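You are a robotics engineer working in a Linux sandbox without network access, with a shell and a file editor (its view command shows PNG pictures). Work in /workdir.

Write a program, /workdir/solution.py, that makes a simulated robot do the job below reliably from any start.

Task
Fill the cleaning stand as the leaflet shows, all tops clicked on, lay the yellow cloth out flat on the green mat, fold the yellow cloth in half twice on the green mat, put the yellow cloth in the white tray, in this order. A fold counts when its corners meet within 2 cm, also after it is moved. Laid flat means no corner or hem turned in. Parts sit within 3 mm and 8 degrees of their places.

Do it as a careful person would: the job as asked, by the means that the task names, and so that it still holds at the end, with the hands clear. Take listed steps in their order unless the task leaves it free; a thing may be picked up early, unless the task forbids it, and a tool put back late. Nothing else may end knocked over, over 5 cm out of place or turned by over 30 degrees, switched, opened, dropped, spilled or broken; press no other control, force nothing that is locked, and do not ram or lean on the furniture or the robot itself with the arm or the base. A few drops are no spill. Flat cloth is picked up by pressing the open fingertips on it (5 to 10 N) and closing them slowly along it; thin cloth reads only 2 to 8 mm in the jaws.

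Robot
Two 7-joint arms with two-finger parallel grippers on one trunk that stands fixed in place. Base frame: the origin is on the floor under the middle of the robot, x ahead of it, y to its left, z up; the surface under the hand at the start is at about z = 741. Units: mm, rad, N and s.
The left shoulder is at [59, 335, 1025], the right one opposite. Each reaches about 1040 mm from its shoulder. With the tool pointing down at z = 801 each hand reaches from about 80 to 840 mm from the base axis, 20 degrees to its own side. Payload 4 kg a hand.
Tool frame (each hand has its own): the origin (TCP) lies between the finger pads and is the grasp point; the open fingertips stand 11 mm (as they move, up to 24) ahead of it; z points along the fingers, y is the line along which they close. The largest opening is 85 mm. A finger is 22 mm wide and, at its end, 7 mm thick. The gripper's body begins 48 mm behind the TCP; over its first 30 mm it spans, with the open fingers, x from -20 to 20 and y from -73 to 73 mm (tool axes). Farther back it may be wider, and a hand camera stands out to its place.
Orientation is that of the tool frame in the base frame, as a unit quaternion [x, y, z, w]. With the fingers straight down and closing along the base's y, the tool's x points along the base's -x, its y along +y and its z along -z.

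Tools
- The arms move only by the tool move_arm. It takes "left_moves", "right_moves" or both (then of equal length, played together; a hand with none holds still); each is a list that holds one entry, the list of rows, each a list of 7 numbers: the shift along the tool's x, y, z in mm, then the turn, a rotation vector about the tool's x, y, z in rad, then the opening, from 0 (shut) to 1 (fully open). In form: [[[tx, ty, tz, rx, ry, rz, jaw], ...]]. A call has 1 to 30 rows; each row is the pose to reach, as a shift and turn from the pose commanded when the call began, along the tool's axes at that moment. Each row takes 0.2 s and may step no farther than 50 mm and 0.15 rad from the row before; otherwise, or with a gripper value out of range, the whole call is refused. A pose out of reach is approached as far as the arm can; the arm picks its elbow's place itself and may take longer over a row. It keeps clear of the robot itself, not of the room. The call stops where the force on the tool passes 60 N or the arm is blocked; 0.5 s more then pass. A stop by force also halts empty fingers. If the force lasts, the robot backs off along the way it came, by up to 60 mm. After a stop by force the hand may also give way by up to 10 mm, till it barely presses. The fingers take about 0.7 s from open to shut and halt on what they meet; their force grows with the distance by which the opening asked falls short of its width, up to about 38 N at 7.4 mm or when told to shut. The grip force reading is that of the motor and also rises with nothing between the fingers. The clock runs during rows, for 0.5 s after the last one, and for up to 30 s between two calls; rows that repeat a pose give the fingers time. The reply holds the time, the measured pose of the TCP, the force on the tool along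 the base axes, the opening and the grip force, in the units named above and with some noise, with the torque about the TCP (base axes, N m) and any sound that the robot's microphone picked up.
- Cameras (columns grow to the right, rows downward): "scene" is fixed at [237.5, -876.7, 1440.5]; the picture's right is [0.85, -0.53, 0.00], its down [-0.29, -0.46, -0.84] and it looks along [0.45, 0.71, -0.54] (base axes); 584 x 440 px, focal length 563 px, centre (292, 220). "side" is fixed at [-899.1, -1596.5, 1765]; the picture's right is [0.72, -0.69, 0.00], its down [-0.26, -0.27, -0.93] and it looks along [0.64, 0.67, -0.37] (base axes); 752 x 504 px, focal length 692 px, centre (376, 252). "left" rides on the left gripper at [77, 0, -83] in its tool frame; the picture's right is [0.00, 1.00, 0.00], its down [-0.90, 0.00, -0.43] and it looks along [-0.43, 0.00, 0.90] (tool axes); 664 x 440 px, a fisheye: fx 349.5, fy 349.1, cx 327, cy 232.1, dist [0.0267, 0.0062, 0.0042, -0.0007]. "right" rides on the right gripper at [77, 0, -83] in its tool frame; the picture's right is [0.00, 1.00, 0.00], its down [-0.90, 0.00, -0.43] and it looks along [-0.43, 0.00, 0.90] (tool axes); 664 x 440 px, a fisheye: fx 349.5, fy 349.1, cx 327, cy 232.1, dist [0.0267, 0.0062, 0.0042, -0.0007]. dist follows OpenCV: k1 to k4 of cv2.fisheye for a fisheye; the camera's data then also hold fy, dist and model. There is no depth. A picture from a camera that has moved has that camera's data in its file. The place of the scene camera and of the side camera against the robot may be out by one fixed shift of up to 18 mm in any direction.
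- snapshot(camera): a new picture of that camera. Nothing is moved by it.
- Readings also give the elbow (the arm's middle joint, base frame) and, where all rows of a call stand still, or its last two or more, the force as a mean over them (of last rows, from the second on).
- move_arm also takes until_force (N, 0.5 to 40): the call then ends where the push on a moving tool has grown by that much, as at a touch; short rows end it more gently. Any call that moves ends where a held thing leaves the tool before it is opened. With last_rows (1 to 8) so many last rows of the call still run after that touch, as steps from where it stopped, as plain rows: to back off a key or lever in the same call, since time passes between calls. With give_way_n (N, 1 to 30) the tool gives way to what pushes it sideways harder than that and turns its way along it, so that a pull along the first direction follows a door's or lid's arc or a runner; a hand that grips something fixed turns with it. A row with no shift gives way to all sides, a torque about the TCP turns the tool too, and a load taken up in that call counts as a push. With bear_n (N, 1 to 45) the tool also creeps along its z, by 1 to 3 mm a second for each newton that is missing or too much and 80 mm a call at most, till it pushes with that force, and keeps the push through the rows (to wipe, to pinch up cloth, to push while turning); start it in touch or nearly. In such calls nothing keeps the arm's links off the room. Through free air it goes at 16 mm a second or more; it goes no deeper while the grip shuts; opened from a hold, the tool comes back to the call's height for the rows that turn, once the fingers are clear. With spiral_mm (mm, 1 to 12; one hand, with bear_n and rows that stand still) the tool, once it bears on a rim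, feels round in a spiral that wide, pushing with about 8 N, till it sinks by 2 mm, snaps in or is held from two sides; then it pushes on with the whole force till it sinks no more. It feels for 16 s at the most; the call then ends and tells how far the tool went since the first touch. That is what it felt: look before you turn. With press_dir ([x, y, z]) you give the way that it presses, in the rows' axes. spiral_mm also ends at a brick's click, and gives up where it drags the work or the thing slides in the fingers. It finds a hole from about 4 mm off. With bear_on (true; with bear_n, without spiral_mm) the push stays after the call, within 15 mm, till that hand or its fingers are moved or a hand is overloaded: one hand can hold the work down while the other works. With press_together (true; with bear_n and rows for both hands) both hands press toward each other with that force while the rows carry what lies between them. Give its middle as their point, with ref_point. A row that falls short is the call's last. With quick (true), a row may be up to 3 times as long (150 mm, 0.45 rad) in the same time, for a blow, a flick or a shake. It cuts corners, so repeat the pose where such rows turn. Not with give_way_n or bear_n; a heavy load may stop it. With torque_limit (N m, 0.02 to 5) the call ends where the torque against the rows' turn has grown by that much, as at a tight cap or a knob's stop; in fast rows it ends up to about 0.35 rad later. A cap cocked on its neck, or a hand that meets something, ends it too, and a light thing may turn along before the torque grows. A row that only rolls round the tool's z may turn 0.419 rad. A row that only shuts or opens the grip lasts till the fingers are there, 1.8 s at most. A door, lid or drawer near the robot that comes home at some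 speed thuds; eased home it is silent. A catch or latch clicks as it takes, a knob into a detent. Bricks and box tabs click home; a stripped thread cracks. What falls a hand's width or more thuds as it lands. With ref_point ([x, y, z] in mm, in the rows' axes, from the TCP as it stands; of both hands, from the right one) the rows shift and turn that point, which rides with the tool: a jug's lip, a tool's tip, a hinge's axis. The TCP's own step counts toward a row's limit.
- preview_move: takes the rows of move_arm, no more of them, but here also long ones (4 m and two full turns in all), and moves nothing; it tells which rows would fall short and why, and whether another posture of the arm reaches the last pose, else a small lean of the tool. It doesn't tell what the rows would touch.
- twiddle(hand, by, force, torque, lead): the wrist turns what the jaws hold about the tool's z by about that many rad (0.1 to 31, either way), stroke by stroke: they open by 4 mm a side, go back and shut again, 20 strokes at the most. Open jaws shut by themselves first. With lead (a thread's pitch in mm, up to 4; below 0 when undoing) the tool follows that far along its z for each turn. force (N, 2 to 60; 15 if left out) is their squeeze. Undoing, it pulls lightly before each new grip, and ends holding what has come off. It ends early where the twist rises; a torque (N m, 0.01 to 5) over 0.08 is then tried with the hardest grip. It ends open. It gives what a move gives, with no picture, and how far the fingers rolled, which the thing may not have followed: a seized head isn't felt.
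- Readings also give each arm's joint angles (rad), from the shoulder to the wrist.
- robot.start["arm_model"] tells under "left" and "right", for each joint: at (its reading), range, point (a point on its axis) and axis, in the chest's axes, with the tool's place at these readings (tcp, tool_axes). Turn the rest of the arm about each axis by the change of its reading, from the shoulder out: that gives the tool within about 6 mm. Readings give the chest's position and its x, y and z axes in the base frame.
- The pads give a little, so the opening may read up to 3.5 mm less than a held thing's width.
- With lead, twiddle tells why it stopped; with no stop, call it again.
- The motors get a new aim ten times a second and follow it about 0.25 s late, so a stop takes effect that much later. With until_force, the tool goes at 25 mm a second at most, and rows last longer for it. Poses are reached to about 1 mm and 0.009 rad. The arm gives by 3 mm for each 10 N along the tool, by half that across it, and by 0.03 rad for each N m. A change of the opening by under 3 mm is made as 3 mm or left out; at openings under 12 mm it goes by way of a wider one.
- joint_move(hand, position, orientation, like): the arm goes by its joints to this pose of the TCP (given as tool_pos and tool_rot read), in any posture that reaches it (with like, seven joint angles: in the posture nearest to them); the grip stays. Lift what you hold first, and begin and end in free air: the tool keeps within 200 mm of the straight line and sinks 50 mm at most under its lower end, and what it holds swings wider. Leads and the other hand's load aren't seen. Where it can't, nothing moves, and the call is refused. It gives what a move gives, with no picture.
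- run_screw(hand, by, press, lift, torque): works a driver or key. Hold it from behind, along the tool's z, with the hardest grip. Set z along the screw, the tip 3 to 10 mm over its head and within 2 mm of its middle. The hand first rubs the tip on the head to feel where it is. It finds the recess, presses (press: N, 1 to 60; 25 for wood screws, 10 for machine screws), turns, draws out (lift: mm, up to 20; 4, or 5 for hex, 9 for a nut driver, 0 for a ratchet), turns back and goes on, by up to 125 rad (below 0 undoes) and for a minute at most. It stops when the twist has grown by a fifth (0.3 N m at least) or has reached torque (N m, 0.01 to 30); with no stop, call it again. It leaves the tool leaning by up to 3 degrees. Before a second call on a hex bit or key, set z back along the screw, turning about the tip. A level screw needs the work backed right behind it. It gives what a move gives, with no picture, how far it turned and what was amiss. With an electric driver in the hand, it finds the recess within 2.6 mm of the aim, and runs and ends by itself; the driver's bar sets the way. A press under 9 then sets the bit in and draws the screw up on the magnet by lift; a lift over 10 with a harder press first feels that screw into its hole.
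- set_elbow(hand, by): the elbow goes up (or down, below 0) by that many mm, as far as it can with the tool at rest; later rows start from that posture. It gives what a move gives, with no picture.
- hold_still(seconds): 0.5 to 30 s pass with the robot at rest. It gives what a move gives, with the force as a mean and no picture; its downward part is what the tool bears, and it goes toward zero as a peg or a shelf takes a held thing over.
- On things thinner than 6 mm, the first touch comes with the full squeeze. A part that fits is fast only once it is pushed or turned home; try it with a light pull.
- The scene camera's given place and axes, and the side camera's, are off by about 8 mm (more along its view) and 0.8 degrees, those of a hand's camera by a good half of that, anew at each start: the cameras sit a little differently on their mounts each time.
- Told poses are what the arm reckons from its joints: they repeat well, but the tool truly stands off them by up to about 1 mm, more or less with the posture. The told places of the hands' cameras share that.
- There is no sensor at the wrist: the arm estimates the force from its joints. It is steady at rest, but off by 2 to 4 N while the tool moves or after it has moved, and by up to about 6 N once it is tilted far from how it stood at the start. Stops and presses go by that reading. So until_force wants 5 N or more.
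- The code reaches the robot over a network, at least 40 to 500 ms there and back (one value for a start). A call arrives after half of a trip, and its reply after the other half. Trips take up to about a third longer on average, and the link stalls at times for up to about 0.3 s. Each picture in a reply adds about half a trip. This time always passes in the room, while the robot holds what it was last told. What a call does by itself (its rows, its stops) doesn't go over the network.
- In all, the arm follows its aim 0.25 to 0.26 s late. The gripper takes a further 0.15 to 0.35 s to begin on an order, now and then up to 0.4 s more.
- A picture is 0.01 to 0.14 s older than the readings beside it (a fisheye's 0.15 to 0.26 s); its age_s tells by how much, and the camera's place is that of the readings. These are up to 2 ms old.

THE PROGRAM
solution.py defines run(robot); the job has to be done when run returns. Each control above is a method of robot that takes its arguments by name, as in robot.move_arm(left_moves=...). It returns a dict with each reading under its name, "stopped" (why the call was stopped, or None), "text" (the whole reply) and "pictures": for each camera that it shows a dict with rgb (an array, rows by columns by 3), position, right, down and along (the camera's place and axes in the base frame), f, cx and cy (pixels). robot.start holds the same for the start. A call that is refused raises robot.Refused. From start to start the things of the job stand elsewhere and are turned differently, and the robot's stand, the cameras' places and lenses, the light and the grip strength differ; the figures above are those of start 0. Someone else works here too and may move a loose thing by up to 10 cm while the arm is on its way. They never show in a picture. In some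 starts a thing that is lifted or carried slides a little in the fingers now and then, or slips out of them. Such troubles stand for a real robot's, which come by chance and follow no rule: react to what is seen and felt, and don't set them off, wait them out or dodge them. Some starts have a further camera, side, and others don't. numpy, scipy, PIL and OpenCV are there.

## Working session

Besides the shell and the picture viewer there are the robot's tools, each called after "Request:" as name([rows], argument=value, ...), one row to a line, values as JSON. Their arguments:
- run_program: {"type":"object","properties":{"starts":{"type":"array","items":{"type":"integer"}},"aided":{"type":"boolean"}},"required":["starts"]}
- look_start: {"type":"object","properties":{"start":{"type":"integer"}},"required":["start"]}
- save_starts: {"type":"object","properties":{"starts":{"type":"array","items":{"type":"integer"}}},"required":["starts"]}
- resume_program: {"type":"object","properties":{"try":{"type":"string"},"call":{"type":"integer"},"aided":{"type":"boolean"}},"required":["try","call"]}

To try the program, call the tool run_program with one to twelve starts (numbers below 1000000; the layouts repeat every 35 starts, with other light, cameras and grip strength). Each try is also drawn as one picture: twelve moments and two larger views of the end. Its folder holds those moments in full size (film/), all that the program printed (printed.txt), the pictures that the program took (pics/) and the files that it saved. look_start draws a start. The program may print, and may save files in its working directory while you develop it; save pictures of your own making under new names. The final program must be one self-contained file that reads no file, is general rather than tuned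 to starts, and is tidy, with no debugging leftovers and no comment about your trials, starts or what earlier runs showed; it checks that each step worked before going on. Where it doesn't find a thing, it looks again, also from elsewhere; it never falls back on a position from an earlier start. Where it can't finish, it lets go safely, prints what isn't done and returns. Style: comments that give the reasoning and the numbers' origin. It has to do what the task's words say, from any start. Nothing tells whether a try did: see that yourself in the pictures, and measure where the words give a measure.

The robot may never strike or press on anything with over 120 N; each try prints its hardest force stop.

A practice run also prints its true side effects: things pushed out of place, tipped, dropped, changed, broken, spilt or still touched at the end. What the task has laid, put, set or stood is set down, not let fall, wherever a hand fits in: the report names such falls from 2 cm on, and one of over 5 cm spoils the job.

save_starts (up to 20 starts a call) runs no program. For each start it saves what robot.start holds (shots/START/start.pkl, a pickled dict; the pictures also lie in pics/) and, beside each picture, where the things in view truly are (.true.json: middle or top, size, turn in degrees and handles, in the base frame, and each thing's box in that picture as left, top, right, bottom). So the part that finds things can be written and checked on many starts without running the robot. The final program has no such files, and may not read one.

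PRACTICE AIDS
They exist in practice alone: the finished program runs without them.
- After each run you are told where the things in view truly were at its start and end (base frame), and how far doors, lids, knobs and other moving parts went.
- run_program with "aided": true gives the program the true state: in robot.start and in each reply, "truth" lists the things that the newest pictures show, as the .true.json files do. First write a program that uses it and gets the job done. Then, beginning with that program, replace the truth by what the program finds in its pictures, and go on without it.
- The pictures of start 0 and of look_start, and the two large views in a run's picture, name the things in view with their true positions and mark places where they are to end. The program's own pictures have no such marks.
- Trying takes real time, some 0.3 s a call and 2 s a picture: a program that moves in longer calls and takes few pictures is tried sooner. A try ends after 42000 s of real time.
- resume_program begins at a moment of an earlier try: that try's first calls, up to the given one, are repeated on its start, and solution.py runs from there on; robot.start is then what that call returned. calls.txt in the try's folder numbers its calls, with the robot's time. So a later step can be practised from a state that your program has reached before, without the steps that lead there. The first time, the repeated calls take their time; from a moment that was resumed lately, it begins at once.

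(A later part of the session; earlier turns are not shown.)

```bash
cd /workdir; ls; ls dev dev/src; wc -l dev/src/*
```

```text
__pycache__
dev
pics
runs
shots
solution.py
start0
view
dev:
_p.py
_res.py
_t.py
build.sh
cal6.pkl
calls.py
crop.py
cs.py
d.sh
e1.py
e10.py
e11.py
e12.py
e13.py
e14.py
e15.py
e16.py
e17.py
e18.py
e19.py
e2.py
e20.py
e21.py
e3.py
e4.py
e5.py
e6.py
e7.py
e8.py
e9.py
e9base.py
ecommon.py
ed.py
f2.py
f2.sh
kin0.py
lib0.py
logwrap.py
mont.py
mp.py
pics.py
res.sh
sol.py
src
src_r13
src_r31
src_r47
src_r51
src_r52
t_cal.py
t_cal2.py
t_edge.py
t_fing.py
t_flip.py
t_flip2.py
t_gap.py
t_mid.py
t_mouth.py
t_mouth2.py
t_parts.py
t_patch.py
t_probe.py
t_reach.py
t_shade.py
t_tand.py
t_tow.py
t_tray.py
top.py
tr.py
tr.sh
truth.py
vs.py

dev/src:
00_head.py
05_gripper.py
10_cam.py
20_arm.py
30_mat.py
40_partmodel.py
45_partsight.py
50_stand.py
55_bench.py
60_fitter.py
70_clothsight.py
75_clothhands.py
80_folder.py
90_main.py
    78 dev/src/00_head.py
    38 dev/src/05_gripper.py
   106 dev/src/10_cam.py
   269 dev/src/20_arm.py
   128 dev/src/30_mat.py
   116 dev/src/40_partmodel.py
   165 dev/src/45_partsight.py
    71 dev/src/50_stand.py
   128 dev/src/55_bench.py
   350 dev/src/60_fitter.py
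   200 dev/src/70_clothsight.py
   267 dev/src/75_clothhands.py
   326 dev/src/80_folder.py
    46 dev/src/90_main.py
  2288 total
```

```bash
cd /workdir; cat dev/src/80_folder.py
```

```text
# ---------------------------------------------------------------- spreading and folding

MARGIN = 14.0  # from the middle of a finger to the cloth's edge beside it: half its width and 3 mm
OVERHANG = 31.0  # enough of the strip beyond the bench's edge to be gripped; more would droop too far
CLOTH_STEPS = 40  # five will do when all goes well
STRIP_Y = -40.0  # where the strip is laid: the left hand stays well off the stand


class Folder:
    """Spreads, folds and puts away the cloth. Places are in the mat's axes."""

    def __init__(self, rig, mat):
        self.rig, self.mat, self.hands = rig, mat, ClothHands(rig, mat)
        self.place = np.array([-80.0, -370.0, 0.0])  # where to look first
        self.folds = 0  # how often the cloth was folded since it lay flat
        self.shakes = self.lays = 0  # how often it was shaken out, and laid again since
        self.suspect = np.zeros(3)  # toward the edge that was let go last: it may be a turned-in hem
        self.open_corner = None  # where the second fold was to bring all corners together
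        self.towed_way = None  # once it is on its way to the tray: from its middle to where both folds meet

    def look(self):
        park(self.rig, "left")
        patch = self.hands.see(self.place)
        self.place = patch.middle
        return patch

    def find_tray(self):
        views = [self.rig.look_at("right", self.mat.to_base([200, -320, 0]), 380, pitched(self.mat.yaw + yaw, 0.75), 0.36)
                 for yaw in (-0.5, 0.3)]
        self.hands.tray = search_tray(views, self.mat)

    def lay_abreast(self, end, way, hang, drag, half=0.0, yaw=0.0):
        """Lift the cloth with both hands until it hangs free, turn to face `yaw`, stretch it to twice
        `half` if it is held closer, and lay it out toward `way`; the hands' middle ends at `end`."""
        hands = self.hands
        middle, apart, facing = hands.grips()
        hands.carry({hand: [(at_height(hands.tips(hand), max(90, middle[2])), hands.yaw(hand), 0)] for hand in HANDS})
        top, *path = laying_path(np.array(end, float), way, hang, drag)
        hands.carry_abreast(list(zip(np.linspace(at_height(middle, top[2]), top, 7), np.linspace(facing, yaw, 7))), apart)
        hands.widen(half)
        half = hands.grips()[1] if half > apart else apart
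        print('abreast', half, *[self.rig.force(h) for h in HANDS]); CLOTH_(self.mat, 'hang') #DEV
        hands.carry_abreast([(place, yaw) for place in path], half, stride=25)
        self.place = at_height(end - way * hang / 3, 0)

    def take_hold(self, patch):
        """Get the cloth into the right hand by as few layers as can be: layers that are crushed
        together stay puckered. Best is a smooth place, else a heap's rim."""
        hands, (smooth, radius) = self.hands, patch.smoothest()
        heaped = radius < 52
        tips = [patch.outline[np.argmax(patch.outline @ heading(2.0 - 1.3 * k))] for k in range(5 * heaped)]
        spots = [(tip + 30 * patch.inward(tip), bearing(patch.inward(tip))) for tip in tips]
        poses = []
        for spot, way in spots + [(smooth, 0.8 * self.shakes)]:
            with contextlib.suppress(Trouble):
                yaws = sorted(wrap(way + np.array([0, np.pi])), key=lambda yaw: abs(yaw + 0.3))
                poses.append(hands.pinch_pose("right", spot, yaws))
        if not poses:
            raise Trouble("there is no place to take hold of the cloth")
        pos, rot = poses[self.shakes % len(poses)]
        self.shakes += 1
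        hands.approach(patch, {"right": (pos, rot)}, 0)
        self.rig.go("right", pos + 12 * UP, rot, stride=12)
        if not (heaped and hands.shut_on("right")):  # a pleat that stands up needs no pressing
            hands.gather({"right": (pos, rot)})
        hands.carry({"right": [(at_height(place, z), hands.yaw("right"), 0)
                               for place, z in ((hands.tips("right"), 70), (patch.middle, 300))]})

    def shake_out(self, patch):
        """Passed from hand to hand by whatever hangs lowest, the cloth untangles and comes to hang by two
        opposite corners. Whatever fails after that, the left hand keeps its corner, and the passing goes on."""
        hands = self.hands
        self.lays, self.suspect = 0, np.zeros(3)
        self.take_hold(patch)
        for attempt in range(5):
            if attempt:
                hands.hand_over("right")
            hands.hand_over("left")
            if hands.grips()[1] > 135 and self.rig.opening("left") < 2.6:  # it hung long, and this is one layer
                try:
                    hands.widen(190 * (attempt > 0))  # the first hold is too weak to pull on
                    self.change_to_next_corner()
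                    return self.lay_flat(CLOTH / 2 - 22)
                except Trouble as trouble:
                    print('TROUBLE', trouble) #DEV
                    if "left" not in hands.holding or self.rig.opening("left") < THINNEST:
                        raise
                    hands.release(["right"])
                    park(self.rig, "right")
        raise Trouble("the cloth stays tangled")

    def change_to_next_corner(self):
        """Laid out by two opposite corners, the cloth is a triangle of two layers. With the top one
        rolled back, the right hand can change over to the corner beneath: a neighbour of the left hand's."""
        hands, held = self.hands, np.array([10.0, 165.0, 0.0])
        self.lay_abreast(held - hands.grips()[1] * LEFT + (TRAY_RIM + 5) * UP, AHEAD, 240, 100)
        hands.release(["right"])
        spot = held - [75, 185, 0]
        patch = hands.see(spot - 40 * LEFT, whole=False)
        if patch.area < 0.38 * CLOTH ** 2:
            raise Trouble("the cloth is still a bundle")
        if patch.area < 0.68 * CLOTH ** 2:  # else it lies open already
            hands.pinch(patch, {"right": hands.pinch_pose("right", spot, [-np.pi / 2])}, 0)
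            hands.carry({"right": [(spot + [run, 0, z], -np.pi / 2, 0) for run, z in ((20, 35), (80, 45), (150, 20))]},
                        stride=20)
            hands.release(["right"])
            patch = hands.see(spot - 40 * LEFT, whole=False)
        corner = patch.next_corner(held)
        along = corner.edges[1]
        print('next', corner.tip, corner.flaw, norm(corner.tip - held), along @ unit(held - corner.tip)) #DEV
        if corner.flaw > 1.5:
            raise Trouble("no second corner lies open")
        grip = corner.tip + MARGIN * along + (6 + PINCH / 2) * across(-along)
        hands.pinch(patch, {"right": hands.pinch_pose("right", grip, bearing(-along) + np.array([0, 0.3, 0.6, 0.9]))}, 0)

    def pinch_abreast(self, patch, left, right, shift, turns=(np.pi / 2, -np.pi / 2)):
        """Pinch with both hands at the ends of a line, moved by `shift`. Each hand's camera
        stands that turn off the way which the pair faces."""
        along = unit(left - right)
        grips = (left - MARGIN * along + shift, right + MARGIN * along + shift)
        poses = {hand: self.hands.pinch_pose(hand, grip, [bearing(along) - np.pi / 2 + own])
                 for hand, grip, own in zip(HANDS, grips, turns)}
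        self.hands.pinch(patch, dict(reversed(poses.items())))

    def lay_flat(self, half=0.0):
        """Lay the cloth, held by two corners, toward the robot and on over the bench's edge, where the
        pinched hem falls out by its weight. Then draw it back onto the mat, pressing on its far corners.
        One hand or the other has it all the time, so it can't slide off the bench."""
        hands = self.hands
        self.lay_abreast([BENCH_FRONT - 30, 0, 20], -AHEAD, 255, 110, half)
        hands.release(["right"])
        patch = hands.see([-140, -70, 0], whole=False)
        if patch.area < 0.4 * CLOTH ** 2:
            raise Trouble("the cloth lies doubled")
        inner = patch.inner(21)
        right = inner[np.argmax(inner @ (AHEAD - LEFT))]
        crowding = np.maximum(180 - np.linalg.norm(inner - right, axis=1), 0)  # the hands need that much room
        starts = {"right": right, "left": inner[np.argmax(inner @ (AHEAD + LEFT) - 20 * crowding)]}
        ways = {hand: (CLOTH / 2 - 22) * (AHEAD + SIDES[hand] * LEFT) - 30 * AHEAD - starts[hand] for hand in starts}
        if norm(starts["left"] - right) < 0.72 * CLOTH:  # the left side is turned in, and only moved along
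            ways["left"] = ways["right"]
        poses = {hand: hands.pose(start, hands.pinch_pose(hand, start + ways[hand], [0], 15)[1])
                 for hand, start in starts.items()}
        for hand, pose in poses.items():
            if hand in hands.holding:
                hands.release([hand])
            hands.approach(patch, {hand: pose}, 0, 0)
            hands.touch(hand, *pose)
        hands.slide(ways, [(share, 0, 0) for share in (0, 0, *np.linspace(0, 1, 20), 1, 1)], bear_n=6)
        self.place, self.suspect = -30 * AHEAD, -AHEAD

    def spread(self, patch):
        """One step toward a flat cloth."""
        self.folds, self.towed_way, self.lays = 0, None, self.lays + 1
        edges = patch.true_edges()
        if not edges or self.lays > 4 or patch.area < 0.55 * CLOTH ** 2:
            return self.shake_out(patch)

        def merit(edge):
            """Best is one that can be laid flat at once, lies away from a possible hem and has its full length."""
            side = (edge[1] - edge[0]) / CLOTH
            return (abs(bearing(across(side))) < 2.0) + 0.9 * across(side) @ self.suspect + 15 * min(norm(side), 0.97)

        left, right = max(edges, key=merit)
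        facing = bearing(across(right - left))
        shift = (8 + PINCH / 2) * heading(facing)
        print('facing %.1f' % facing, len(edges)) #DEV
        if abs(facing) < 2.0:
            # Along a side, both cameras look away from the robot: the wrists' stops lie the other way.
            turns = (np.pi / 2, -np.pi / 2) if abs(facing) < 0.6 else [-np.copysign(np.pi / 2, facing)] * 2
            self.pinch_abreast(patch, left, right, shift, turns)
            self.lay_flat()
        else:  # laid away from the robot, it ends with the edge that hung free on the near side
            self.pinch_abreast(patch, right, left, shift)
            self.lay_abreast([45, -15, 45], AHEAD, 245, 75)
            self.hands.release(HANDS)
            self.suspect = AHEAD

    def fold_once(self, patch):
        """Lifted by its middle line, the cloth hangs in two equal halves. It is laid on the mat so, with
        an end of that strip toward the robot, and then drawn on till this end is over the bench's edge."""
        hands = self.hands
        near_left, near_right, far_right, far_left = (corner.point for corner in patch.four_corners())
        self.pinch_abreast(patch, (near_left + far_left) / 2, (near_right + far_right) / 2, 0, [-np.pi / 2] * 2)
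        end = np.array([BENCH_FRONT - OVERHANG + CLOTH / 2, STRIP_Y - CLOTH / 4 + PINCH / 2, 8])
        self.lay_abreast(end + [85, 85, 0], -LEFT, (CLOTH - PINCH) / 2, 70, yaw=np.pi / 2)
        self.rig.fingers(HANDS, [0] * 5)  # time to settle
        # The lower half lags as it is drawn along; the last stretch, straight across, brings it back in line.
        hands.carry_abreast([(end + 35 * LEFT, np.pi / 2), (end, np.pi / 2)], hands.grips()[1], stride=25)
        self.place = at_height(end + CLOTH / 6 * LEFT, 0)
        # The fold stands between the fingers; as they open, the rear ones tip it over.
        hands.slide(dict.fromkeys(HANDS, -LEFT),
                    [(2, 0, 20), (6, 0, 40), (14, 0, 60), (24, 0, 60), (34, 2, 60), (44, 10, 60), (48, 30, 60)])

    def fold_again(self, patch):
        """From both sides the hands take the strip's overhanging end by its faces, which is the one sure way
        to get both layers, and turn it over onto the far end by rolling their wrists."""
        rig, mat, way = self.rig, self.mat, -patch.box()[1]
        corners = dict(zip(("right", "left"), (corner.point for corner in patch.four_corners()[2:])))

        def pose(hand, inside, z, opening, angle=0.0, forward=0.0):
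            """With the lower fingertip that far inside the strip's side, after that much of the half turn."""
            side, share = SIDES[hand], (1 - np.cos(angle)) / 2
            # The fingers' links pass the bench with 3 mm to spare. As the end is let go it springs forward by 13 mm.
            run = (corners[hand][0] - BENCH_FRONT + 23) / way[0]
            tip = (corners[hand] + (share * (2 * run - CLOTH - 13) - run + forward) * way
                   - side * inside * across(way) + z * UP)
            dip = 0.47 + 0.25 * (angle / np.pi - np.sin(angle))  # as little as keeps the hand off the bench
            rot = (turn((mat.yaw + share * bearing(way)) * UP) @ turn(side * dip * AHEAD) @ turn(angle * LEFT)
                   @ np.column_stack([AHEAD, side * UP, -side * LEFT]))
            return mat.to_base(tip) + rot @ [0, np.copysign(opening / 2, rot[2, 1]), -tip_ahead(opening)], rot

        def move(stages):
            rows = {hand: [(*rig.row_to(hand, *pose(hand, *stage)), stage[2]) for stage in stages + stages[-1:] * 2]
                    for hand in HANDS}
            if (stopped := rig.send(rows)) and self.hands.holding:
                raise Trouble(stopped)

        for hand in ("right", "left"):
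            rig.jaws[hand] = 60
            rig.swing_to(hand, *pose(hand, -70, 80, 60, forward=45))
        rig.travel({hand: [pose(hand, -70, 25, 60)] for hand in HANDS}, stride=25, within=1.5)
        rig.travel({hand: [pose(hand, -35, -40, 60), pose(hand, 22, -40, 60)] for hand in HANDS}, stride=10, until_force=14)
        [rig.look(h) for h in HANDS] #DEV
        move([(22, -8 - 32 * opening / 60, opening) for opening in np.linspace(54, 0, 10)])
        print('faces', [(rig.opening(h), rig.force(h)) for h in HANDS]); CLOTH_(mat, 'shut') #DEV
        self.hands.holding = set(HANDS)
        self.hands.check_hold()
        arc = [(27, 24 * angle / np.pi + 105 * np.sin(angle) - 8, 0, angle) for angle in np.linspace(0, np.pi, 27)[1:]]
        move(arc[:21])
        # The strip may have shifted; from here each camera sees its own far corner. Seen so aslant,
        # the left one seems 4 mm too far in, and towing will draw the upper half in by some 3 more.
        shifts = {hand: min((corner.tip - corners[hand] for corner in Patch(rig.look(hand), mat).corners), key=norm)
                  for hand in HANDS}
        for hand, shift in shifts.items():
            if max(norm(shift), norm(shifts["left"])) < 35:
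                corners[hand] = corners[hand] + (shift @ way) * way + (shifts["left"] @ across(way) + 7) * across(way)
        print('shifts', shifts) #DEV
        move(arc[21:])
        print('flipped', [(rig.opening(h), rig.force(h)) for h in HANDS]); CLOTH_(mat, 'flipped') #DEV
        self.hands.holding = set()
        move([(27, 16, opening, np.pi) for opening in (12, 20, 28, 36, 36, 36)])
        [rig.look(h) for h in HANDS]; CLOTH_(mat, 'opened', False) #DEV
        move([(inside, 16, 36, np.pi) for inside in np.linspace(27, -45, 12)])
        self.hands.lift(HANDS)
        self.place = (corners["left"] + corners["right"]) / 2 - CLOTH / 4 * way
        self.open_corner = corners["left"]

    def put_away(self, patch):
        """Hung up, the folded cloth would fall open. So it is towed, lying, by the corner where all its
        layers are joined. It follows like a trailer of 100 mm, which lags by 0.18 rad in a turn."""
        hands, (centre, yaw) = self.hands, self.hands.tray
        corner = patch.farthest(self.towed_way).point
        way = unit(corner - patch.middle)
        hands.pinch_corner(patch, corner, -way)
        first = at_height(hands.tips("right"), 0) - 100 * way
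        diagonal = min(yaw + np.pi / 4 * np.array([-3, -1, 1]), key=lambda angle: abs(angle - bearing(centre - first)))
        final, height = diagonal + np.clip(diagonal - bearing(centre - first), -0.18, 0.18), TRAY_RIM + 25
        last = centre + 44 * heading(diagonal) - 100 * heading(final)
        course = bearing(last - first) if norm(last - first) > 120 else bearing(way)
        stages = ([(first, angle, 20 + 28 * (norm(last - first) < 250)) for angle in np.linspace(bearing(way), course, 5)]
                  + [(axle, course, height) for axle in np.linspace(first, last, 8)[1:]]
                  + [(last, angle, height - 5) for angle in np.linspace(course, final, 4)[1:]] + [(last, final, 22)])
        print('tow', np.degrees([bearing(way), course, diagonal])) #DEV
        try:
            hands.carry({"right": [(axle + 100 * heading(angle) + z * UP, angle + np.pi / 2, 0)
                                   for axle, angle, z in stages]}, stride=15)
        finally:
            self.towed_way = heading(hands.yaw("right") - np.pi / 2)
            self.place = at_height(hands.tips("right"), 0) - 60 * self.towed_way
        hands.release(["right"], 30)

    def is_strip(self, patch):
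        """Whether the first fold is good and has its end over the bench's edge."""
        overhangs = [BENCH_FRONT + CLOTH - corner.point[0] for corner in patch.four_corners()[2:]]
        print('overhangs', overhangs) #DEV
        return (patch.is_rectangle(CLOTH - 4, CLOTH / 2, less=24) and patch.creases() < 200
                and np.allclose(overhangs, OVERHANG, atol=10))

    def is_folded(self, patch):
        """Whether the second fold is good: square, smooth, and with no corner beyond the others."""
        beyond = patch.four_corners()[3].point - self.open_corner
        print('beyond', beyond) #DEV
        return patch.is_rectangle(CLOTH / 2, CLOTH / 2) and patch.creases() < 200 and beyond.max() < 17

    def step(self):
        """Look at the cloth and do what comes next; tells whether all is done."""
        if self.hands.tray is None or self.folds == 2:
            park(self.rig, "left")
            self.find_tray()
        patch = self.look()
        on_mat = square_radius(patch.outline, np.zeros(3), 0) < self.mat.half + 5
        if self.towed_way is not None and patch.is_rectangle(CLOTH / 2, CLOTH / 2, less=25, more=22):
            print('in tray', square_radius(patch.outline, *self.hands.tray) - TRAY / 2) #DEV
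            if square_radius(patch.outline, *self.hands.tray) < TRAY / 2 + 5:
                return True
            self.put_away(patch)
        elif self.folds == 2 and on_mat and self.is_folded(patch):
            self.towed_way = -AHEAD - LEFT
            self.put_away(patch)
        elif self.folds == 1 and self.is_strip(patch):
            self.fold_again(patch)
            self.folds = 2
        elif on_mat and patch.is_flat():
            print('FLAT', patch.creases()) #DEV
            self.fold_once(patch)
            self.folds = 1
        else:
            self.spread(patch)
        return False

    def finish(self):
        setbacks = []
        for _ in range(CLOTH_STEPS):
            try:
                print('=====', self.folds, self.rig.state['time_s']) #DEV
                if self.step():
                    return
            except Trouble as trouble:
                print('TROUBLE', trouble) #DEV
                setbacks.append(str(trouble))
                self.hands.let_go()
                if setbacks.count(str(trouble)) > 2:
                    raise
        raise Trouble("the cloth takes too many tries")
```

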